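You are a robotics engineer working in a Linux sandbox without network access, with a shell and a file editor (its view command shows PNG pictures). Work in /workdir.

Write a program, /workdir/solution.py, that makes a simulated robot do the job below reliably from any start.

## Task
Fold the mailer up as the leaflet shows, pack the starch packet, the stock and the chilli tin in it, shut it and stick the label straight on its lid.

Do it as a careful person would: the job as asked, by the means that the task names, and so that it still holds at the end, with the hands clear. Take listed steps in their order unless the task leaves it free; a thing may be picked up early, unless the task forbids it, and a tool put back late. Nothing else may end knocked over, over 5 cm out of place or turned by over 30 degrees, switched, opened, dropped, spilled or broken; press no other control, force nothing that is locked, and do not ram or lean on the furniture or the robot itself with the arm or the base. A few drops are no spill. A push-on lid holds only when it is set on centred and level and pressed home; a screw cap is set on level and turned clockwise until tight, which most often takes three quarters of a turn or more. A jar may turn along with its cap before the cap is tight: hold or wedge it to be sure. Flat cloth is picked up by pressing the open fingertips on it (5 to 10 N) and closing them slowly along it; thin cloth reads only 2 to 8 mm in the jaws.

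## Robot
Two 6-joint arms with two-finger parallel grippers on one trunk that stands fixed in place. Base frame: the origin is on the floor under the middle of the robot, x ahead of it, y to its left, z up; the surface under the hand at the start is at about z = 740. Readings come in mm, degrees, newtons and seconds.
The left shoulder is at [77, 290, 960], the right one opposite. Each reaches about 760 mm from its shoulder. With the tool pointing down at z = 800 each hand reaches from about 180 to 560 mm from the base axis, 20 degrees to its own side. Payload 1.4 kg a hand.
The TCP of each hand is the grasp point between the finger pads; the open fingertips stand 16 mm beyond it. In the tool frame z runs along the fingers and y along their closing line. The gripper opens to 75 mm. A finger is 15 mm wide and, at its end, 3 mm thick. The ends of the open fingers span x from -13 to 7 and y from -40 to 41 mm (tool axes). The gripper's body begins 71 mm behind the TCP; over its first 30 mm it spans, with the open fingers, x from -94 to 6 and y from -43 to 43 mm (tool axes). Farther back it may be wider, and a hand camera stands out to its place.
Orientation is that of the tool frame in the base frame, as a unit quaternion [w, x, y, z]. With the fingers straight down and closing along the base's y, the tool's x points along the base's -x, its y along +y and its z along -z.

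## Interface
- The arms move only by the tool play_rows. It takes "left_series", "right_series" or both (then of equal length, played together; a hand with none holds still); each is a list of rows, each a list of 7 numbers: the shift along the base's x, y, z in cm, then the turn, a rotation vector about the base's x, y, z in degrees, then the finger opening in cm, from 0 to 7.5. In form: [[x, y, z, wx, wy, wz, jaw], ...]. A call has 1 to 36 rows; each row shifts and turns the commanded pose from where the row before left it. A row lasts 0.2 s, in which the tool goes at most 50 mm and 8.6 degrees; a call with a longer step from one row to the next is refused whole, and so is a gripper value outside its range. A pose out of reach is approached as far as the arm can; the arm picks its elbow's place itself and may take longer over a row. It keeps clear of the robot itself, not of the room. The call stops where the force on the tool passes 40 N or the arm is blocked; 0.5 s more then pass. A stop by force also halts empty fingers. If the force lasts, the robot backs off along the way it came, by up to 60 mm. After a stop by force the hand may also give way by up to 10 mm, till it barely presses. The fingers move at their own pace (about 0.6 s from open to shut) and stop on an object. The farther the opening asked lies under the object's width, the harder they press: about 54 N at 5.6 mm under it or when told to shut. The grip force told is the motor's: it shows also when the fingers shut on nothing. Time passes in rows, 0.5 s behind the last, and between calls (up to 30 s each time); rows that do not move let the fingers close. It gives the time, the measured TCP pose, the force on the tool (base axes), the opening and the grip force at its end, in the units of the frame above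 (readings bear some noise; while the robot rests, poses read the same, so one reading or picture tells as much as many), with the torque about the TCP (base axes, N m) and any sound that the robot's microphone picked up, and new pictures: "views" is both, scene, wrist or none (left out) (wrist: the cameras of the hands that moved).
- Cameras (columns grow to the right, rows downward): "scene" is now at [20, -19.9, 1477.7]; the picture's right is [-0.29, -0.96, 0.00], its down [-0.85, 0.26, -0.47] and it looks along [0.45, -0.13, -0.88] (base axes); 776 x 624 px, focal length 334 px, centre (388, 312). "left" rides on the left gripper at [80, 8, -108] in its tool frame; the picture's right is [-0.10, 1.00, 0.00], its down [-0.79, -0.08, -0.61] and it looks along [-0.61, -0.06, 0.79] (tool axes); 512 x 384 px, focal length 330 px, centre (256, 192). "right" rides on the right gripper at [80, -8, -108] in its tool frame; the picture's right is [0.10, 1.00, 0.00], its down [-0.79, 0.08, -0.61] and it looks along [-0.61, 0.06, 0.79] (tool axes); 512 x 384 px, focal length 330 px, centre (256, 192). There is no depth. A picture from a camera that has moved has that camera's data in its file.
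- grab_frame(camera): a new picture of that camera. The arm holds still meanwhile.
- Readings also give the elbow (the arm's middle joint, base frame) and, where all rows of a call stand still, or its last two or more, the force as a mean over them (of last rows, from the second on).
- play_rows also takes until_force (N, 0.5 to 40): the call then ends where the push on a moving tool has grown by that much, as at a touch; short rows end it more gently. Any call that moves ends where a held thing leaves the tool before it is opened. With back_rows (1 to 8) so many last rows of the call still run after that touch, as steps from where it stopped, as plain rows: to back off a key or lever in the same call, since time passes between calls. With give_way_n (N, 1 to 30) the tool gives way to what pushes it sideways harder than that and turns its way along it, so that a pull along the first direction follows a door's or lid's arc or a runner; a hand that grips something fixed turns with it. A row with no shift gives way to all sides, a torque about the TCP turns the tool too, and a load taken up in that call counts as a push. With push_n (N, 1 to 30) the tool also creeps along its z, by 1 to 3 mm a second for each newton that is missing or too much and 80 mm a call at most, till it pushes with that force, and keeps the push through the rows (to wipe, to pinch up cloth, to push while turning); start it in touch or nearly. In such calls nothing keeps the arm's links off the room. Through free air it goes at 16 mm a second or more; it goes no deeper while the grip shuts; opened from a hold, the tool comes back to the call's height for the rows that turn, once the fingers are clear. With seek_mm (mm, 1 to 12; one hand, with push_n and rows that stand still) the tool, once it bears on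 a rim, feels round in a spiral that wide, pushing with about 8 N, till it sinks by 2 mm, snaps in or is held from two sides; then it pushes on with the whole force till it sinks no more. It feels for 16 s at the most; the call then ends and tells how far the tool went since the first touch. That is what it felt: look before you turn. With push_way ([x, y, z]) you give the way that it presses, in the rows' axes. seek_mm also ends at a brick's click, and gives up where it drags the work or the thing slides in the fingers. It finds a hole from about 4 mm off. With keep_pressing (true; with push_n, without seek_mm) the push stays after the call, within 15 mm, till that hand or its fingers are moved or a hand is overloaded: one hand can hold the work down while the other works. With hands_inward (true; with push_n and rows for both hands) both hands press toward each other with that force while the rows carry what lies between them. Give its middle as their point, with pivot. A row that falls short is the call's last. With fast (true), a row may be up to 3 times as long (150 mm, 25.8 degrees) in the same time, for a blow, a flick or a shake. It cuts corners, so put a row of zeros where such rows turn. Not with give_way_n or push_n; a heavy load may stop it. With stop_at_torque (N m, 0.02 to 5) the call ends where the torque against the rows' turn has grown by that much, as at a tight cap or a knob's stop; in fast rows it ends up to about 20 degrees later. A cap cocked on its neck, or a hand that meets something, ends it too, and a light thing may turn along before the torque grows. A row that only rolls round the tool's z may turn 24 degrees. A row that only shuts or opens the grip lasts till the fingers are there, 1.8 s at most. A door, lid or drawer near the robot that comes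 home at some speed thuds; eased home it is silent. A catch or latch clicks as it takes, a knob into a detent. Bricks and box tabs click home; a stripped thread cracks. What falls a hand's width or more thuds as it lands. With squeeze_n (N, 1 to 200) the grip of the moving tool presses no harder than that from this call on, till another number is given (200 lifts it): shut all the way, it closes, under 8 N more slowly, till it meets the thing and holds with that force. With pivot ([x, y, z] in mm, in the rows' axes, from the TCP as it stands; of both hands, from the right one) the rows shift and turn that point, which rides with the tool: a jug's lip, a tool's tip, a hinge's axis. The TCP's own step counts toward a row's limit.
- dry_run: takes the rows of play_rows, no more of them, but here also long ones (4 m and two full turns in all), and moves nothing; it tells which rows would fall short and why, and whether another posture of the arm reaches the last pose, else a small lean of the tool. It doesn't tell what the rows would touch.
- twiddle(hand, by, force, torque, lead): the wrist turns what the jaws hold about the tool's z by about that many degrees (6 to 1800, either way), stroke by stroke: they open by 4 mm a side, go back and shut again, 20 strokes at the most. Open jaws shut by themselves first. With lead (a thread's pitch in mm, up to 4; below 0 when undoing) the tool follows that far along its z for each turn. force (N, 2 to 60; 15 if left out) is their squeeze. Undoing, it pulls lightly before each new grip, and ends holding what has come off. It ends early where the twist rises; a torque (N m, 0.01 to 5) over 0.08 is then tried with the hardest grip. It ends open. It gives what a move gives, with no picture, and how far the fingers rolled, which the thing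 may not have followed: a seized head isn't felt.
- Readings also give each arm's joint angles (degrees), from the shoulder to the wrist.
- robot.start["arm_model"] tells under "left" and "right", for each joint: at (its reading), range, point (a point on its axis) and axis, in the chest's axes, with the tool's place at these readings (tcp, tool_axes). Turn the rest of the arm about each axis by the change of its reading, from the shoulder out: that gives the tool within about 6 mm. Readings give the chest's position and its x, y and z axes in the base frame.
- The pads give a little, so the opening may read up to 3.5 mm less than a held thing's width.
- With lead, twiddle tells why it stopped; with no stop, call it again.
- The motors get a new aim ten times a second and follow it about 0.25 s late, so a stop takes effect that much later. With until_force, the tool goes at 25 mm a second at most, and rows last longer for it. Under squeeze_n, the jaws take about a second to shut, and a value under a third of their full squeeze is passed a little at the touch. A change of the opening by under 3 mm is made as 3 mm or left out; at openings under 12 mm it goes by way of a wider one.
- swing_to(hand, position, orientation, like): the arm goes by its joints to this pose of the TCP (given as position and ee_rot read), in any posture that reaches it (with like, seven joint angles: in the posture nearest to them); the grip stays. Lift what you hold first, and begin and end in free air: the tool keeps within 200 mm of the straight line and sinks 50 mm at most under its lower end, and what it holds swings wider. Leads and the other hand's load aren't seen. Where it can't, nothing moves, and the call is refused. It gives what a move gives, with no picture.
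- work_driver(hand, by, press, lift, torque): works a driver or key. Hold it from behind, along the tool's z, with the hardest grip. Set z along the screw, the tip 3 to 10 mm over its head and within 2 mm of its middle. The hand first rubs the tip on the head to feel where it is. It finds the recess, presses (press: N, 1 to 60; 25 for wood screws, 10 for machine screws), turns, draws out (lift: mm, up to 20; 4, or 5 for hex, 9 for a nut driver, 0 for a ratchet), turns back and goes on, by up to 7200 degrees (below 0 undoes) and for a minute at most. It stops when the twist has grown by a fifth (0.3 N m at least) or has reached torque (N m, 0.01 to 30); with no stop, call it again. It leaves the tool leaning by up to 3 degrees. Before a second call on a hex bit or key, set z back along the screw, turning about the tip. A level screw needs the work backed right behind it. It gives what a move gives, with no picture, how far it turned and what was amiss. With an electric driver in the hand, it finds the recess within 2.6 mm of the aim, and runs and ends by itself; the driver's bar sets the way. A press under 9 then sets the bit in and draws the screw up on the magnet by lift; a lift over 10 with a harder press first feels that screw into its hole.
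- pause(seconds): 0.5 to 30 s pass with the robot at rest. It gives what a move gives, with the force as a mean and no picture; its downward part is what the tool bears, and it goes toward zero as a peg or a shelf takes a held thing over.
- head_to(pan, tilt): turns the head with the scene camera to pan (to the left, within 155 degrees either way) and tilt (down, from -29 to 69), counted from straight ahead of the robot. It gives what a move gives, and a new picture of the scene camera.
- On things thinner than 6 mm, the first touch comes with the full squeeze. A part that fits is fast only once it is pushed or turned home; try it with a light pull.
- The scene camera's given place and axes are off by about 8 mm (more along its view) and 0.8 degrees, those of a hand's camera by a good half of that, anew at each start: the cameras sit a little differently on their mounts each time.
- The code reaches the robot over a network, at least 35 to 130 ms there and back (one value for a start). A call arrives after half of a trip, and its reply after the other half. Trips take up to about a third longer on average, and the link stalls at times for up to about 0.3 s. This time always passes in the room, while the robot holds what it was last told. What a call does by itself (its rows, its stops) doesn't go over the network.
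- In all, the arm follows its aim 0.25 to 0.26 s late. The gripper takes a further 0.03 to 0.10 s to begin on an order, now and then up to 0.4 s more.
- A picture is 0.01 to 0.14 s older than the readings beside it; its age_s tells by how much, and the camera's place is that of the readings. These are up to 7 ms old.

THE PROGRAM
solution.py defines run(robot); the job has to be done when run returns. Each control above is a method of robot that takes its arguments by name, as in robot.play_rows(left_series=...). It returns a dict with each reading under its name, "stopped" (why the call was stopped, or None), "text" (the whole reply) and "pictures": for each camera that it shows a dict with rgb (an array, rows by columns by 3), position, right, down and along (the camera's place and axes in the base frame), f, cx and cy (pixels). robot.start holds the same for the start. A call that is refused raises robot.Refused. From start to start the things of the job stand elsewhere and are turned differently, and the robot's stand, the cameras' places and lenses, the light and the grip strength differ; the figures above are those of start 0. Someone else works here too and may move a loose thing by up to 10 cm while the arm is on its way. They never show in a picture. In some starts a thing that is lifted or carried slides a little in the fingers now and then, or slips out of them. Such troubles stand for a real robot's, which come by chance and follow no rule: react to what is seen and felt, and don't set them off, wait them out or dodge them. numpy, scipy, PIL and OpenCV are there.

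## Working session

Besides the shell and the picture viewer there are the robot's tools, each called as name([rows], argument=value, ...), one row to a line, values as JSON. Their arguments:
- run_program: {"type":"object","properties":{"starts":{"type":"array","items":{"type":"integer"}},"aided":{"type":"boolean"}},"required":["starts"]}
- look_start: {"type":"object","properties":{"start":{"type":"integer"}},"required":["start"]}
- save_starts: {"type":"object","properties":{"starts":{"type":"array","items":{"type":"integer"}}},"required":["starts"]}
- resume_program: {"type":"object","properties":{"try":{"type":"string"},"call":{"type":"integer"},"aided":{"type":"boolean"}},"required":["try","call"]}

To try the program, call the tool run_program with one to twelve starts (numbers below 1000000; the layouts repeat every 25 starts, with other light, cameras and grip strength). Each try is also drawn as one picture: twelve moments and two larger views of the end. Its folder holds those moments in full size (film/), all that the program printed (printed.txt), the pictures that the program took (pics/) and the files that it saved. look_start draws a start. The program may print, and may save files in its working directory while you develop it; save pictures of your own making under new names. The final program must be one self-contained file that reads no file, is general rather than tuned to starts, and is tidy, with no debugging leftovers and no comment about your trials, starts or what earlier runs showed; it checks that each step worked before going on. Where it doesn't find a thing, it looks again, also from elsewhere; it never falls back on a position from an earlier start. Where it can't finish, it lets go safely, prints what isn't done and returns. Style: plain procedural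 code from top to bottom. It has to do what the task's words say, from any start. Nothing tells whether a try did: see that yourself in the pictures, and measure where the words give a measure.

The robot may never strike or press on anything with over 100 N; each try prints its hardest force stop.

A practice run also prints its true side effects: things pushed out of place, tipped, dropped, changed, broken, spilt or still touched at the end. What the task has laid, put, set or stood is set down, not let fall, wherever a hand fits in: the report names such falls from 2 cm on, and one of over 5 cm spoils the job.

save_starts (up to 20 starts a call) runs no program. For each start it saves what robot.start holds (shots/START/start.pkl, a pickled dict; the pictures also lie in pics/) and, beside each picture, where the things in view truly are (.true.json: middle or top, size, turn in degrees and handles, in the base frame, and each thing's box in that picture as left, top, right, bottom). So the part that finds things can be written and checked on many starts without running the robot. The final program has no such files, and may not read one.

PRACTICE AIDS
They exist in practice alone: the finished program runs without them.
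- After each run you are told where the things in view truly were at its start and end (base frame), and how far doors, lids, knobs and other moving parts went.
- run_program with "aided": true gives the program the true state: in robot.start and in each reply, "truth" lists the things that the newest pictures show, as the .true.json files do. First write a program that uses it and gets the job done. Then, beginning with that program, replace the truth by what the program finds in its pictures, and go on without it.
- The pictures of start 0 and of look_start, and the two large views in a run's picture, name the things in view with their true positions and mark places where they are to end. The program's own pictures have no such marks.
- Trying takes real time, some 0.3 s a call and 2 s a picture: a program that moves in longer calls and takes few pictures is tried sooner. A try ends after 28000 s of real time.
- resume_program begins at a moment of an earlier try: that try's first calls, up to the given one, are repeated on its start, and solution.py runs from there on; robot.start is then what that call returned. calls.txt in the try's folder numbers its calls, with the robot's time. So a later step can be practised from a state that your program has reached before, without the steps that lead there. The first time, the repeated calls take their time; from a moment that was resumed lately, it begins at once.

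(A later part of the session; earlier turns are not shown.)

```bash
cd /workdir; wc -l src/*.py; cat src/p1.py src/p6.py
```

```text
    5 src/build.py
  102 src/dev.py
   21 src/m.py
   30 src/off.py
  246 src/p1.py
   63 src/p2.py
  274 src/p3.py
  129 src/p4.py
  290 src/p5.py
  163 src/p6.py
  176 src/p7.py
  267 src/p8.py
   75 src/p9.py
   22 src/v.py
   15 src/ve.py
 1878 total
"""Folds the mailer, packs it, shuts it and labels it.

Lengths are in mm, angles in degrees, forces in N. The mailer's frame has its origin on the table under the middle
of the base, u toward the lid, v to the left and z up. Hand poses are written for the left hand in that frame and are
mirrored for the right one. An aim is (TCP, tool axes, jaw opening, force that the fingertips are to exert).
"""
import re
from contextlib import suppress

import cv2
import numpy as np
from scipy.optimize import least_squares
from scipy.spatial.transform import Rotation

LEFT, RIGHT, HEAD = 1, -1, 0
HANDS = (LEFT, RIGHT)
NAME = {LEFT: 'left', RIGHT: 'right', HEAD: 'scene'}
TABLE = 740.0
UP = np.array([0.0, 0, 1])
NO_PUSH = np.zeros(3)
S = {}


class Trouble(Exception):
    """A step did not go as planned."""


def require(condition, complaint):
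    if not condition:
        raise Trouble(complaint)


# ---------------------------------------------------------------- arms

DOWN = np.diag([-1.0, 1.0, -1.0])
MIRROR = np.diag([1.0, -1.0, 1.0])
TIP, PALM = np.array([2.0, 0, 16]), np.array([6.0, 0, -71])
LINKS = np.array([[20.1, 0, 0], [0, 0, 263.8], [-60.1, 0, 244.9], [0, 0, 73.8], [0, 0, 0], [43.9, 0, 166.3]])
LOWEST = np.array([-146.0, -86, 16, -88, 4, -118])
HIGHEST = np.array([171.0, 116, 173, 88, 176, 118])
STIFFNESS = np.array([80.0, 72, 65, 13, 13, 10])  # N m per radian
DEAD_BAND = np.array([0.18, 0.62, 0.4, 0.25, 0.3, 0.3])


def cos_sin(degrees):
    return np.cos(np.radians(degrees)), np.sin(np.radians(degrees))


def turn(vector):
    return Rotation.from_rotvec(vector, degrees=True).as_matrix()


def turn_of(R):
    return Rotation.from_matrix(R).as_rotvec(degrees=True)


def spin(axis, degrees):
    c, s = cos_sin(degrees)
    i, j = (axis + 1) % 3, (axis + 2) % 3
    R = np.eye(3)
    R[i, i], R[i, j], R[j, i], R[j, j] = c, -s, s, c
    return R


def forward(side, q):
    """TCP and tool axes at these joint angles, with a point on each joint's axis and that axis."""
    p, R, points, axes = np.array([60.0, side * 300, 959.8]), np.eye(3), [], []
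    for angle, axis, sign, link in zip(q - [0, 0, 0, 0, 90, 0], (2, 1, 1, 1, 0, 2), (-side, 1, 1, 1, -side, -side), LINKS):
        points.append(p)
        axes.append(sign * R[:, axis])
        R = R @ spin(axis, sign * angle)
        p = p + R @ link
    return p, R, np.array(points), np.array(axes)


def inverse(side, p, R):
    wrist = p - R @ LINKS[5] - [60, side * 300, 959.8]
    heading = np.degrees(np.arctan2(wrist[1], wrist[0]))
    local = spin(2, -heading) @ R
    pitch = np.degrees(np.arctan2(local[0, 2], local[2, 2])) % 360
    swing = np.degrees(np.arcsin(np.clip(local[1, 2], -1, 1)))
    rest = spin(0, swing) @ spin(1, -pitch) @ local
    roll = np.degrees(np.arctan2(rest[1, 0], rest[0, 0]))
    c, s = cos_sin(pitch)
    out, up = np.hypot(wrist[0], wrist[1]) - 20.1 - 73.8 * s, wrist[2] - 73.8 * c
    upper, lower = 263.8, np.hypot(60.1, 244.9)
    bend = np.arccos(np.clip((out ** 2 + up ** 2 - upper ** 2 - lower ** 2) / (2 * upper * lower), -1, 1))
    shoulder = np.degrees(np.arctan2(out, up) - np.arctan2(lower * np.sin(bend), upper + lower * np.cos(bend)))
    elbow = np.degrees(bend + np.arctan2(60.1, 244.9))
    return np.array([-side * heading, shoulder, elbow, pitch - shoulder - elbow, 90 + side * swing, -side * roll])


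def read_pose(side):
    w, x, y, z = S['reply'][NAME[side] + '_ee_rot']
    return np.array(S['reply'][NAME[side] + '_position'], float), Rotation.from_quat([x, y, z, w]).as_matrix()


def opening(side):
    return S['reply'][NAME[side] + '_width']


def joints_for(side, aim):
    """The joint readings at which the hand is truly at the aim."""
    return inverse(side, *aim[:2]) - S['errors'][side][:6]


def measured(side):
    return forward(side, inverse(side, *read_pose(side)) + S['errors'][side][:6])[:2]


def leeway(side, aim):
    """Degrees left to the nearest joint limit."""
    q = joints_for(side, aim)
    return min((q - LOWEST).min(), (HIGHEST - q).min())


def within_reach(side, aim, offset=TIP, margin=1):
    """The aim, leaned forward about its fingertip as far as elbow and wrist need it."""
    R, tip, axis = aim[1], aim[0] + aim[1] @ offset, mailer_frame()[1][:, 1]
    for _ in range(30):
        q = joints_for(side, (tip - R @ offset, R))
        excess = max(LOWEST[2] + 3 * margin - q[2], q[3] + margin - HIGHEST[3])
        if excess <= 0:
            break
        R = turn(-min(2, 0.3 + excess / 3) * axis) @ R
    return tip - R @ offset, R, *aim[2:]


def tip_error(side):
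    (p, R), aim = measured(side), S['aim'][side]
    return p + R @ TIP - aim[0] - aim[1] @ TIP


def rebase(side, jaw):
    S['command'][side] = read_pose(side)
    S['aim'][side] = (*measured(side), jaw, NO_PUSH)
    S['lead'][side] = np.zeros(6)


def trim(side):
    """In free air, takes what the hand lacks of its aim into the next command."""
    (p, R), wanted, command = read_pose(side), forward(side, np.clip(joints_for(side, S['aim'][side]), LOWEST, HIGHEST)), S['command'][side]
    S['command'][side] = command[0] + p - wanted[0], R @ wanted[1].T @ command[1]


def between(start, aims, speed):
    dense = []
    for aim in aims:
        (p, R, jaw, push), rotation = start, turn_of(aim[1] @ start[1].T)
        count = np.ceil(max(np.linalg.norm(aim[0] - p) / speed, np.linalg.norm(rotation) / min(7.0, 1 + speed / 2),
                            np.linalg.norm(aim[3] - push) / max(2.0, speed / 5), 1e-3))
        for share in np.arange(1, count + 1) / count:
            dense.append((p + share * (aim[0] - p), turn(share * rotation) @ R, jaw + share * (aim[2] - jaw), push + share * (aim[3] - push)))
        start = aim
    return dense


def row_to(side, aim, contact):
    """The next row; it leads the soft joints by their dead band and by what the push bends them."""
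    aim = within_reach(side, aim)
    q = joints_for(side, aim)
    S['lead'][side] = np.clip(S['lead'][side] + 2 * (q - joints_for(side, S['aim'][side])), -DEAD_BAND, DEAD_BAND)
    p, R, points, axes = forward(side, q)
    torque = np.cross(axes, (p + R @ contact - points) / 1000) @ aim[3]
    p, R = forward(side, np.clip(q + S['lead'][side] + np.degrees(torque / STIFFNESS), LOWEST, HIGHEST))[:2]
    shift, rotation = p - S['command'][side][0], turn_of(R @ S['command'][side][1].T)
    shift, rotation = shift / max(1, np.linalg.norm(shift) / 49), rotation / max(1, np.linalg.norm(rotation) / 8.5)
    S['command'][side] = S['command'][side][0] + shift, turn(rotation) @ S['command'][side][1]
    S['aim'][side] = aim
    return [*map(float, shift / 10), *map(float, rotation), float(np.clip(aim[2] / 10, 0, 7.5))]


def move(paths, speed=35, rest=0, free=False, views='none', contact=TIP, **options):
    """Moves the hands through their lists of aims at so many mm a row. free: they end in free air."""
    dense = {side: between(S['aim'][side], aims, speed) for side, aims in paths.items()}
    done, count, short_rows = 0, max(map(len, dense.values())) + rest, 0
    while done < count:
        batch, commands, rows = range(done, min(count, done + 36)), [dict(S['command'])], {side: [] for side in dense}
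        for i in batch:
            for side, aims in dense.items():
                rows[side].append(row_to(side, aims[min(i, len(aims) - 1)], contact))
            commands.append(dict(S['command']))
        reply = S['reply'] = S['robot'].play_rows(**{NAME[side] + '_series': rows[side] for side in rows}, **options, views=views if batch.stop == count else 'none')
        S['clicks'] += str(reply.get('heard')).count('click')
        done, stopped = batch.stop, reply['stopped'] or ''
        short = {side: text for side in HANDS for key, text in reply.items() if key.startswith(NAME[side] + ' hand out of reach')}
        if 'left the tool' in stopped:  # card also jumps in the jaws; the callers check what they hold
            done = batch.start + int(re.search(r'\d+', stopped).group())
            count = max(count, done + 2)
            for side in HANDS:
                S['command'][side] = read_pose(side)
                dense.setdefault(side, [S['aim'][side]])
        elif stopped or short:
            row, lack = (float(re.search(pattern, ' '.join(short.values()) + ' row 0 by 99').group(1)) for pattern in (r'row (\d+)', r'by (\d+)'))
            short_rows += 1
            if stopped or lack > 15 or short_rows > 4:
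                for side in HANDS if stopped else paths:
                    rebase(side, 0 if S['aim'][side][2] == 0 and reply[NAME[side] + '_finger_force'] > 5 else opening(side))
                raise Trouble(stopped or 'a pose is out of reach')
            done, S['command'] = batch.start + int(row), commands[int(row)]  # a row that falls a little short only ends the call
            count = max(count, done + (views != 'none' and not reply['pictures']))
            for side in short:
                S['command'][side] = commands[int(row) - 1][side] if S['aim'][side][3].any() else read_pose(side)
    for side in paths if free else ():
        trim(side)


def tool(yaw=0, lean=0, toward=0):
    """Fingers down, turned by yaw, their tips then leaning out toward a heading."""
    return spin(2, toward) @ spin(1, -lean) @ spin(2, yaw - toward) @ DOWN


def mailer_frame():
    return np.array([*S['mailer'][:2], TABLE]), spin(2, S['mailer'][5])


def pose(side, point, R, jaw, finger=0, push=NO_PUSH, frame=None):
    """The aim that puts a fingertip (finger 1 or -1; 0: midway) at the point."""
    origin, axes = frame or mailer_frame()
    flip = MIRROR if side == RIGHT else np.eye(3)
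    R, tip, offset = axes @ flip @ R @ flip, origin + axes @ flip @ point, TIP + [0, side * finger * jaw / 2, 0]
    return within_reach(side, (tip - R @ offset, R, jaw, axes @ flip @ push), offset, 4)


def pressing(aim, force):
    return (*aim[:3], -force * UP)


def backed(aim, distance, jaw=None):
    return aim[0] - distance * aim[1][:, 2], aim[1], aim[2] if jaw is None else jaw, NO_PUSH


def raised(aim, height):
    return aim[0] + height * UP, aim[1], aim[2], NO_PUSH


def swung(aim, point, vector, force=0):
    """The aim turned about a point; point and rotation vector are in the mailer's frame."""
    origin, axes = mailer_frame()
    centre, R = origin + axes @ point, turn(axes @ vector)
    return centre + R @ (aim[0] - centre), R @ aim[1], aim[2], -force * UP


def rise(side, height=130):
    aim = S['aim'][side]
    return [raised(aim, 0), raised(aim, max(0, TABLE + height - aim[0][2]))]


# ---------------------------------------------------------------- side walls

def hold_back_wall():
    """The right hand stands the back wall upright by its ear; the left one hands it over."""
    if RIGHT in S['holds'] and angle('back') > 70:
        return
    if RIGHT not in S['holds']:
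        hold_by_side_panel(RIGHT)
    move({LEFT: rise(LEFT, 170)})
    pinch(LEFT, back_ear_aim(LEFT, angle('back'), 15), 65)
    release(RIGHT)
    tilt_back_wall(LEFT, 54 - angle('back'))
    pinch(RIGHT, back_ear_aim(RIGHT, 54, 6), 65)
    carry(HANDS, roomy_place(420, 0, np.arange(-6, 7, 3), rear=215))
    let_go(LEFT)
    move({LEFT: rise(LEFT, 170) + [park(LEFT)]})
    tilt_back_wall(RIGHT, 43)
    hold(RIGHT, 15)
    look({'back': (90, 4), 'lid': (-1, 2)})
    require(holds_card(RIGHT) and angle('back') > 70, 'the back wall does not come upright')


def lid_frame(lean=None):
    """The mailer's frame, turned about the lid's crease by as much as the lid leans forward from upright."""
    (origin, axes), (c, s) = mailer_frame(), cos_sin(angle('back'))
    R = axes @ spin(1, 90 - angle('back') - angle('lid') if lean is None else -lean)
    return origin + axes @ [61.5 + 73 * c, 0, 1.5 + 73 * s] - R @ [61.5, 0, 74.5], R


def ease_lid():
    """Pushes the lid back a little, so that the inner walls pass its wings."""
    def aim(u, force=0):
        return pose(LEFT, [u, -5, 238], tool(0, 66, -20), 0, 0, [force, 0, 0], lid_frame(0))

    move({LEFT: [pose(LEFT, [-20, 150, 238], tool(0, 45), 0), aim(20)]}, free=True)
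    move({LEFT: [aim(55), aim(80, 2), aim(128, 2), aim(128, 2), aim(70)]}, 10)
    move({LEFT: [aim(20), pose(LEFT, [-20, 150, 238], tool(0, 45), 0)]})
    look({'lid': (-11, 6), 'back': (90, 2)}, shift=8)


def hold_wall(side, point, R, thickness):
    """Pinches an upright wall from above."""
    def aim(z, jaw):
        return pose(side, [*point, z], R, jaw)

    move({side: rise(side, 170) + [aim(170, 44), aim(110, 44)]}, free=True)
    move({side: [aim(42, 44)] + [aim(42, 0)] * 4}, 15, squeeze_n=200)
    require(0.4 * thickness < opening(side) < thickness + 7, 'the fingers missed a wall')
    hold(side, 12)


def hold_side_wall(side):
    hold_wall(side, [-10, 109.5], tool(0, 22), 9)


def fork(side, v, z, lean, jaw, push=NO_PUSH):
    """Open jaws leaning in from the side, the inner fingertip at (v, z)."""
    return pose(side, [20, v, z], spin(0, -lean) @ tool(0, 36), jaw, -1, push)


def side_wall_aim(side, tilt, outer, inner, lean, jaw, force, r=52, gap=2):
    """The fork behind the inner wall; inner is that wall's angle to the base, and the box is tilted on its far edge."""
    point = np.array([0, 226, 1.5]) + spin(0, outer) @ [0, 73, 0] + spin(0, min(inner, outer + 85)) @ [0, 7, 0] + spin(0, inner) @ [0, r, -gap]
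    _, v, z = spin(0, tilt) @ point
    return fork(side, v - 113, z, lean, jaw, force * spin(0, inner + tilt)[:, 2])


def lift_side_panel(side):
    """The holding hand tilts the box, and the other gets under the side panel and bends it up."""
    held = S['holds'][-side]

    def tilted(tilt):
        return swung(held, [0, -side * 113, 0], [side * tilt * 1.05, 0, 0], 15 - tilt / 4)

    move({-side: [tilted(tilt) for tilt in (0, 10, 20, 30)]}, 8)
    move({side: rise(side, 170) + [fork(side, 290, 210, 40, 64), fork(side, 285, 150, 60, 64)]}, free=True)
    stages = np.array([(30, 0, 0, 60, 64, 0, 40, 30), (30, 8, 14, 60, 64, 0.5, 36, 2), (15, 30, 46, 58, 64, 1, 33, 2), (0, 55, 73, 55, 64, 1, 30, 2)])
    move({side: [side_wall_aim(side, *stages[0])]}, 15)
    stages = np.concatenate([np.linspace(a, b, 7)[1:] for a, b in zip(stages, stages[1:])])
    move({side: [side_wall_aim(side, *stage) for stage in stages], -side: [tilted(stage[0]) for stage in stages]}, 20, rest=1)


def crease_left_side():
    """Bends the left side up beforehand, since the back wall's ear is too pliant to tilt the box by."""
    if LEFT not in S['holds']:
        hold_by_side_panel(LEFT)
    release(RIGHT)
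    hold_wall(RIGHT, [-65, 70], tool(-90, 4), 2)
    release(LEFT)
    lift_side_panel(LEFT)
    move({LEFT: [side_wall_aim(LEFT, 0, *stage) for stage in ((72, 92, 55, 64, 1.5, 24), (83, 105, 55, 64, 3.5, 22))]}, 8, rest=1)
    move({LEFT: [side_wall_aim(LEFT, 0, *stage) for stage in ((62, 76, 55, 50, 0, 28), (44, 55, 55, 36, 0, 36, 14))] + [fork(LEFT, 270, 115, 50, 36), fork(LEFT, 265, 180, 30, 50)]}, 14)
    look({('outer', LEFT): (42, 8), ('top', LEFT): (5, 4), ('inner', LEFT): (5, 5)}, {('outer', LEFT): (5, 10)}, shift=10)
    require(angle(('outer', LEFT)) > 28, 'the left side does not stay up')


def roll_side_wall(side):
    """Rolls the side panel up, over and down inside."""
    def aims(*stages):
        return [side_wall_aim(side, 0, *stage) for stage in stages]

    outer = angle(('outer', side))
    if outer < 28:
        lift_side_panel(side)
    else:
        inner = outer + angle(('top', side)) + angle(('inner', side))
        move({side: rise(side, 170) + [fork(side, 275, 180, 30, 40), fork(side, 275, 115, 52, 40)]}, free=True)
        move({side: aims((outer, inner, 55, 40, 0, 36, 18), (outer, inner, 55, 46, 0, 34), (58, max(inner, 74), 55, 64, 0.5, 30))}, 12)
    move({side: aims((72, 92, 55, 64, 1.5, 24), (88, 112, 55, 64, 4, 20))}, 8)
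    keep_up(side)
    move({side: aims((90, 135, 50, 64, 6, 18), (90, 160, 36, 62, 6, 18), (90, 180, 14, 60, 5.5, 24))}, 6)
    keep_up(side)
    move({side: aims((90, 200, 0, 56, 4, 40), (90, 220, 0, 52, 3, 52), (90, 232, 0, 50, 2, 62))}, 4)
    keep_up(side)


def latch_side_wall(side):
    """The palm flattens the wall's top, the jaws bring the tabs over their slots, and as they ease the palm presses them home."""
    def aim(jaw, down, z=13):
        return pose(side, [26, 110 - max(0, jaw - 17) * 0.45, z], tool(0, 40), jaw, 0, [down / 12, 0, -down])

    S['clicks'] = 0
    for down in (23, 24, 25):
        move({side: [aim(50, 0, 22), aim(50, 0)]}, 5)
        move({side: [aim(50, down)] * 3 + [aim(jaw, down - 2) for jaw in (44, 38, 32, 32)]}, 12, contact=PALM)
        move({side: [aim(28, 0, 20)] + [aim(0, 0, 20)] * 5 + [aim(0, down)]}, 15, contact=PALM, squeeze_n=200)
        for squeeze in (10, 6, 3):
            if not S['clicks']:
                move({side: [aim(0, down)] * 3}, contact=PALM, squeeze_n=squeeze)
        move({side: [aim(15, down)] * 4 + [aim(16, 0, 16)]}, 20, contact=PALM)
        if S['clicks']:
            break
    let_go(side, 40, 70)


def fold_side_wall(side):
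    if side == LEFT:
        if angle(('outer', LEFT)) < 28:
            crease_left_side()
        hold_back_wall()
        if angle('lid') > -5:
            ease_lid()
    elif LEFT not in S['holds']:
        hold_side_wall(LEFT)
        carry([LEFT], roomy_place(410, 65, [0], rear=90, left=125))  # leaves the right forearm room beside the table
        hold(LEFT, 12)
        look()
    if angle(('outer', side)) < 78:
        roll_side_wall(side)
    else:
        move({side: rise(side, 170) + [pose(side, [20, 95, 130], tool(0, 36), 50), pose(side, [20, 95, 90], tool(0, 36), 50)]}, free=True)
    latch_side_wall(side)
    move({side: rise(side, 170)})
    look({('outer', side): (90, 3), ('top', side): (90, 3), ('inner', side): (90, 3), ('front ear', side): (90, 1), ('outer', -side): (10, 8) if side == LEFT else (90, 2)},
         {('outer', side): (40, 20), ('top', side): (30, 25), ('inner', side): (40, 25)})
    require(S['clicks'] and angle(('outer', side)) > 80, 'a side wall does not lock')
    if side == RIGHT:
        carry([LEFT], roomy_place(368, 0, [0], rear=80, left=185, right=185))
    release(-side)
    look({'back': (88, 10), 'front': (89, 4)})
    require(angle('back') > 80, 'the back wall falls back')
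```

```bash
cd /workdir; cat src/p2.py src/p4.py src/p9.py
```

```text
# ---------------------------------------------------------------- the mailer's panels

# name, parent, outline of the left half on the flat blank (u toward the lid, v to the left); the first point lies on the crease
MIDDLE = [('base', None, [(-61.5, 113), (61.5, 113)]),
          ('front', 'base', [(-61.5, 110), (-134, 110)]),
          ('back', 'base', [(61.5, 110), (134.5, 110)]),
          ('lid', 'back', [(134.5, 102), (254.5, 102)]),
          ('tuck', 'lid', [(254.5, 98), (300, 98), (314, 91), (320.5, 75)])]
SIDES = [('front ear', 'front', [(-63.5, 110), (-63.5, 167.5), (-115, 167.5), (-126, 152), (-130, 134), (-130, 110)]),
         ('back ear', 'back', [(63.5, 110), (63.5, 167.5), (115, 167.5), (126, 152), (130, 134), (130, 110)]),
         ('outer', 'base', [(-61.5, 113), (-61.5, 186), (61.5, 186), (61.5, 113)]),
         ('top', 'outer', [(-58, 186), (-58, 193), (58, 193), (58, 186)]),
         ('inner', 'top', [(-58, 193), (-55.5, 262.5), (55.5, 262.5), (58, 193)]),
         ('wing', 'lid', [(136, 102), (139.5, 120), (150, 136), (167, 153), (186, 166.5), (224, 166.5), (246, 102)])]


def build_model():
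    keys, parents, pivots, axes, outlines = [], [], [], [], []
    for name, parent, half in MIDDLE:
        keys.append(name)
        parents.append(parent)
        pivots.append([half[0][0], 0, 0])
        axes.append([0, -np.sign(half[0][0]), 0])
        outlines.append(np.array(half + [(u, -v) for u, v in half[::-1]]))
    for side in HANDS:
        for name, parent, outline in SIDES:
            keys.append((name, side))
            parents.append(parent if parent in keys else (parent, side))
            pivots.append([0, side * outline[0][1], 0])
            axes.append([side, 0, 0])
            outlines.append(np.array(outline) * [1, side])
    parents = [-1] + [keys.index(parent) for parent in parents[1:]]
    chart = np.full((700, 700), -1, np.int16)
    carries = np.eye(len(keys), dtype=bool)
    for k, outline in enumerate(outlines):
        cv2.fillPoly(chart, [np.round(outline[:, ::-1] + 350).astype(np.int32)], k)
        carries[k] |= carries[max(parents[k], 0)]
    edges = []
    for k, outline in enumerate(outlines):
        for a, b in zip(outline, np.roll(outline, -1, 0)):
            length = np.linalg.norm(b - a)
            along, count = (b - a) / length, int(length / 9)
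            out = np.array([along[1], -along[0]]) * np.sign((a - outline.mean(0)) @ [along[1], -along[0]])
            for share in (np.arange(count) + 0.5) / max(count, 1):
                point = a + share * (b - a)
                beyond = chart[tuple(np.round(point + 1.4 * out + 350).astype(int))]
                edges.append([*point, 0, *along, 0, *out, 0, k, beyond < 0 or (beyond != parents[k] and parents[beyond] != k)])
    edges = np.array(edges, float)
    return dict(keys=keys, parents=parents, pivots=np.array(pivots, float), axes=np.array(axes, float), chart=chart, carries=carries, outlines=outlines,
                points=edges[:, :3], along=edges[:, 3:6], out=edges[:, 6:9], panel=edges[:, 9].astype(int), cut=edges[:, 10] > 0)


M = build_model()


def panel_frames(origin, axes, angles):
    turns, shifts = [axes], [origin + 1.5 * axes[:, 2]]
    for parent, pivot, R in zip(M['parents'][1:], M['pivots'][1:], turn(M['axes'][1:] * angles[1:, None])):
        turns.append(turns[parent] @ R)
        shifts.append(shifts[parent] + turns[parent] @ pivot - turns[-1] @ pivot)
    return np.array(turns), np.array(shifts)


# ---------------------------------------------------------------- keeping track of the mailer

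NUDGE = {HEAD: [1.5, 1.5, 2.5, 0.15, 0.15, 0.15], LEFT: [1.5, 1.5, 1.5, 0.45, 0.45, 0.45], RIGHT: [1.5, 1.5, 1.5, 0.45, 0.45, 0.45]}


def slot(panel):
    return HINGES + M['keys'].index(panel)


def angle(panel):
    return S['mailer'][slot(panel)]


def scan_crease(views, x, mean, spread, entry):
    """x with the best angle for one crease."""
    trials = [x + (value - x[entry]) * np.eye(len(x))[entry] for value in mean[entry] + np.arange(-2.5, 2.51, 6 / spread[entry]) * spread[entry]]
    return max(trials, key=lambda trial: agreement(views, trial, 'broad') - 0.5 * ((trial[entry] - mean[entry]) / spread[entry]) ** 2)


def fit_mailer(views, start, shift, expect):
    """Fits the mailer from a place that is right to about shift; expect gives (angle, spread) for the creases that moved."""
    mean = np.r_[start[:2], TABLE, 0, 0, start[5:VIEWS], np.zeros(6 * len(views))]
    spread = np.concatenate([[shift, shift, 0.5, 0.4, 0.4, shift / 3], np.full(VIEWS - HINGES, 2.5), *[NUDGE[view['camera']] for view in views]])
    spread[HINGES] = 1e-3
    for panel, (value, width) in expect.items():
        mean[slot(panel)], spread[slot(panel)] = value, width
    x = best_fit(views, search(views, mean, np.minimum(spread, 20), 5000, 4), mean, spread)[0]
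    for entry in HINGES + np.nonzero(spread[HINGES:VIEWS] > 9)[0]:
        x = scan_crease(views, x, mean, spread, entry)
    return refine(views, x, mean, spread, (2, 1.5, 1.2, 1))[0]


def observe(*outcomes, shift=6):
    """Finds the mailer in the newest pictures, in the one of these outcomes that fits best. Returns how far it has moved."""
    views, outcomes = [edge_view(view) for view in fresh_views()], outcomes or [{}]

    def best(starts, shift):
        return max((fit_mailer(views, start, shift, expect) for start in starts for expect in outcomes), key=lambda x: agreement(views, x))

    x = best([S['mailer']], shift)
    if supported_share(views, x) < 0.58:
        centre = np.r_[S['mailer'][:6], x[HINGES:VIEWS], np.zeros(6 * len(views))]
        x = best([x] + sweep_table(views, centre, (126, 126), np.arange(-36, 37, 3), 2), 6)
        require(supported_share(views, x) > 0.45, 'the mailer is not to be seen')
    moved = np.linalg.norm(x[:2] - S['mailer'][:2])
    S['mailer'] = x[:VIEWS]
    return moved


def park(side):
    place = np.clip(place_of(S['mailer']), [340, -150, -20], [440, 150, 20])
    return pose(side, [-50, 215, 180], tool(0, 10, -90), 50, frame=frame_at(place))


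def look(*outcomes, shift=6):
    """Takes the hands that do not hold the mailer up to where their cameras see it, and finds it."""
    move({side: rise(side) + [park(side)] for side in HANDS if side not in S['holds']}, free=True, views='both')
    return observe(*outcomes, shift=shift)


def find_blank():
    """Finds the flat blank in the head's picture."""
    for tilt in (60, 52, 66):
        S['reply'] = S['robot'].head_to(pan=0, tilt=tilt)
        view = plain_view(HEAD)
        columns, rows = project(view, np.mgrid[320:600:8, -150:150:8, TABLE:TABLE + 1].reshape(3, -1).T).astype(int).T
        S['warm'][HEAD] = np.median(tones(view['rgb'])[1][rows, columns])
        views, spread = [edge_view(view)], np.r_[40, 40, 0.01, 0.01, 0.01, 8, np.full(VIEWS - HINGES, 0.01), ERROR_SPREAD[HEAD, 6:]]
        guesses = sweep_table(views, np.r_[380, 0, TABLE, np.zeros(VIEWS + 3)], (140, 270), np.arange(-80, 81, 2.5), 4)
        x = max((refine(views, guess, guess, spread)[0] for guess in guesses), key=lambda x: agreement(views, x))
        if supported_share(views, x) > 0.55:
            S['mailer'] = x[:VIEWS]
            return view
    raise Trouble('the blank is not to be seen')


def calibrate(scene):
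    """Shows the flat blank to each hand's camera from several sides to learn where the hands truly are."""
    sights, tips = [sight_blank(scene, ERROR_SPREAD[HEAD, 6:])], {side: [] for side in HANDS}
    frame = np.array([np.clip(S['mailer'][0], 360, 410), np.clip(S['mailer'][1], -110, 110), TABLE]), np.eye(3)
    stations = [([0, 140, 170], tool(0, 10)), ([-40, 130, 115], tool(80, 8, -90)), ([0, 160, 135], spin(0, -50) @ tool(0, 22)),
                ([0, 160, 130], tool(-90, 45, -90)), ([-50, 175, 105], tool(-90, 35)), ([-20, 175, 110], tool(0, 15, -60))]
    for count, (point, R) in enumerate(stations):
        move({side: [pose(side, point, R, 75, frame=frame)] for side in HANDS}, rest=1, free=True, views='wrist')
        for view in fresh_views():
            S['warm'].setdefault(view['camera'], np.percentile(tones(view['rgb'])[1], 70))
            sights.append(sight_blank(view, np.repeat([7, 2] if count else [13, 3], 3)))
            pixels = fingertips(view)
            if pixels is not None:
                tips[view['camera']].append((view, pixels))
        sights = [sight for sight in sights if sight]
        solve_errors(sights, tips)
    return all(sum(sight['view']['camera'] == side for sight in sights) >= 4 for side in HANDS)


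def map_room(scene):
    """Distance to the nearest other thing for each 4 mm cell of the table; below zero inside one."""
    scene['position'], scene['axes'] = true_camera(scene, S['errors'][HEAD])
    cells = np.moveaxis(np.mgrid[0:1000:4, -700:700:4, TABLE:TABLE + 1][..., 0], 0, -1)
    taken = cv2.remap(foreign_mask(scene['rgb'], S['warm'][HEAD]), project(scene, cells).astype(np.float32), None, cv2.INTER_NEAREST)
    taken[:76] = 0
    S['room'] = 4 * (cv2.distanceTransform(1 - taken, cv2.DIST_L2, 5) - cv2.distanceTransform(taken, cv2.DIST_L2, 5))


def roomy_place(x, y, yaws, rear=320, left=270, right=270):
    """The place (x, y, yaw) near (x, y) where the mailer, reaching so far to the rear and the sides, is in reach and clear of other things."""
    def spots(u, v):
        return places[:, :1] + c * u - s * v, places[:, 1:2] + s * u + c * v

    places = np.stack(np.meshgrid(np.arange(320, 460, 5), np.arange(-200, 201, 5), yaws), -1).reshape(-1, 3)
    c, s = cos_sin(places[:, 2:])
    xs, ys = spots(*np.clip(M['points'][M['cut']][::3, :2], [-270, -right], [rear, left]).T)
    clear = S['room'][(xs / 4).astype(int), ((ys + 700) / 4).astype(int)].min(1)
    xs, ys = spots(92, np.array([140, -140]))
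    reach = np.hypot(xs - 60, ys - [300, -300]).max(1)
    cost = 10 * np.maximum(0, 20 - clear) ** 2 + 100 * np.maximum(0, 8 - clear) ** 2 + 3 * np.maximum(0, reach - 500) ** 2
    return places[(cost + (places[:, 0] - x) ** 2 + 0.6 * (places[:, 1] - y) ** 2 + 25 * places[:, 2] ** 2).argmin()].astype(float)


def survey():
    table = np.array([0, 0, TABLE]), np.eye(3)
    move({side: rise(side, 230) + [pose(side, [290, 395, 250], tool(0, 10), 75, frame=table)] for side in HANDS}, free=True)
    S['errors'][:] = 0
    scene = find_blank()
    require(calibrate(scene), "the hands' cameras do not find the blank")
    require(look() < 6, 'the blank has been moved')
    map_room(scene)


# ---------------------------------------------------------------- the job

def both(name):
    return [(name, side) for side in HANDS]


def side_panels(side):
    return [(name, side) for name in ('outer', 'top', 'inner')]


# what is to be done, the step that does it, and the creases that may have moved when it goes wrong
STEPS = [('find the blank', survey, []),
         ('lay the blank straight', align_blank, []),
         ('fold the left back ear', lambda: fold_back_ear(LEFT), both('back ear')),
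         ('fold the right back ear', lambda: fold_back_ear(RIGHT), both('back ear')),
         ('raise the back wall', raise_back_wall, ['back']),
         ('raise the front wall', raise_front_wall, ['front', 'back']),
         ('fold the front ears', fold_front_ears, both('front ear')),
         ('fold the left side wall', lambda: fold_side_wall(LEFT), ['back'] + side_panels(LEFT)),
         ('fold the right side wall', lambda: fold_side_wall(RIGHT), side_panels(RIGHT)),
         ('pack the starch packet', lambda: pack('starch packet'), ['lid']),
         ('pack the stock', lambda: pack('stock'), ['lid']),
         ('pack the chilli tin', lambda: pack('chilli tin'), ['lid']),
         ('fold the wings', fold_right_wing, ['lid'] + both('wing')),
         ('bend the tuck flap', bend_tuck, ['tuck']),
         ('shut the lid', shut_lid, ['lid', 'tuck']),
         ('turn the mailer', turn_mailer, []),
         ('stick the label on', stick_label, [])]


def recover(loose):
    """Frees the working hand, makes the other one hold the mailer again, and looks at what has become of it."""
    for side in HANDS:
        held = S['holds'].get(side)
        if held and (held[2] > 0 or opening(side) > 0.8):
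            continue
        withdraw(side)
    for side, held in S['holds'].items():
        move({side: [held]}, 6, rest=2)
    if angle('back') > 22 and angle(('outer', LEFT)) < 70 and not S['holds']:
        hold_by_side_panel(RIGHT)  # until a side wall locks, the lid's weight tips the blank back
    if 'room' in S:
        look({panel: (angle(panel), 8) for panel in loose}, {panel: (45, 28) for panel in loose}, shift=15)


def attempt(name, step, loose):
    for S['tries'] in range(5):
        try:
            if S['tries']:
                recover(loose)
            step()
            return True
        except (Trouble, S['robot'].Refused) as trouble:
            print(f'{name}: {trouble}')
    return False


def begin(robot):
    S.update(robot=robot, reply=robot.start, command={}, aim={}, lead={}, warm={}, holds={}, label=None, clicks=0, errors=np.zeros((3, 12)),
             mailer=np.zeros(VIEWS), random=np.random.default_rng(0))
    for side in HANDS:
        rebase(side, opening(side))


def run(robot):
    begin(robot)
    for number, step in enumerate(STEPS):
        if not attempt(*step):
            for side in HANDS:
                withdraw(side)
            print('Not done:', ', '.join(name for name, *_ in STEPS[number:]))
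            return
    print('The mailer is folded, packed, shut and labelled.')
```

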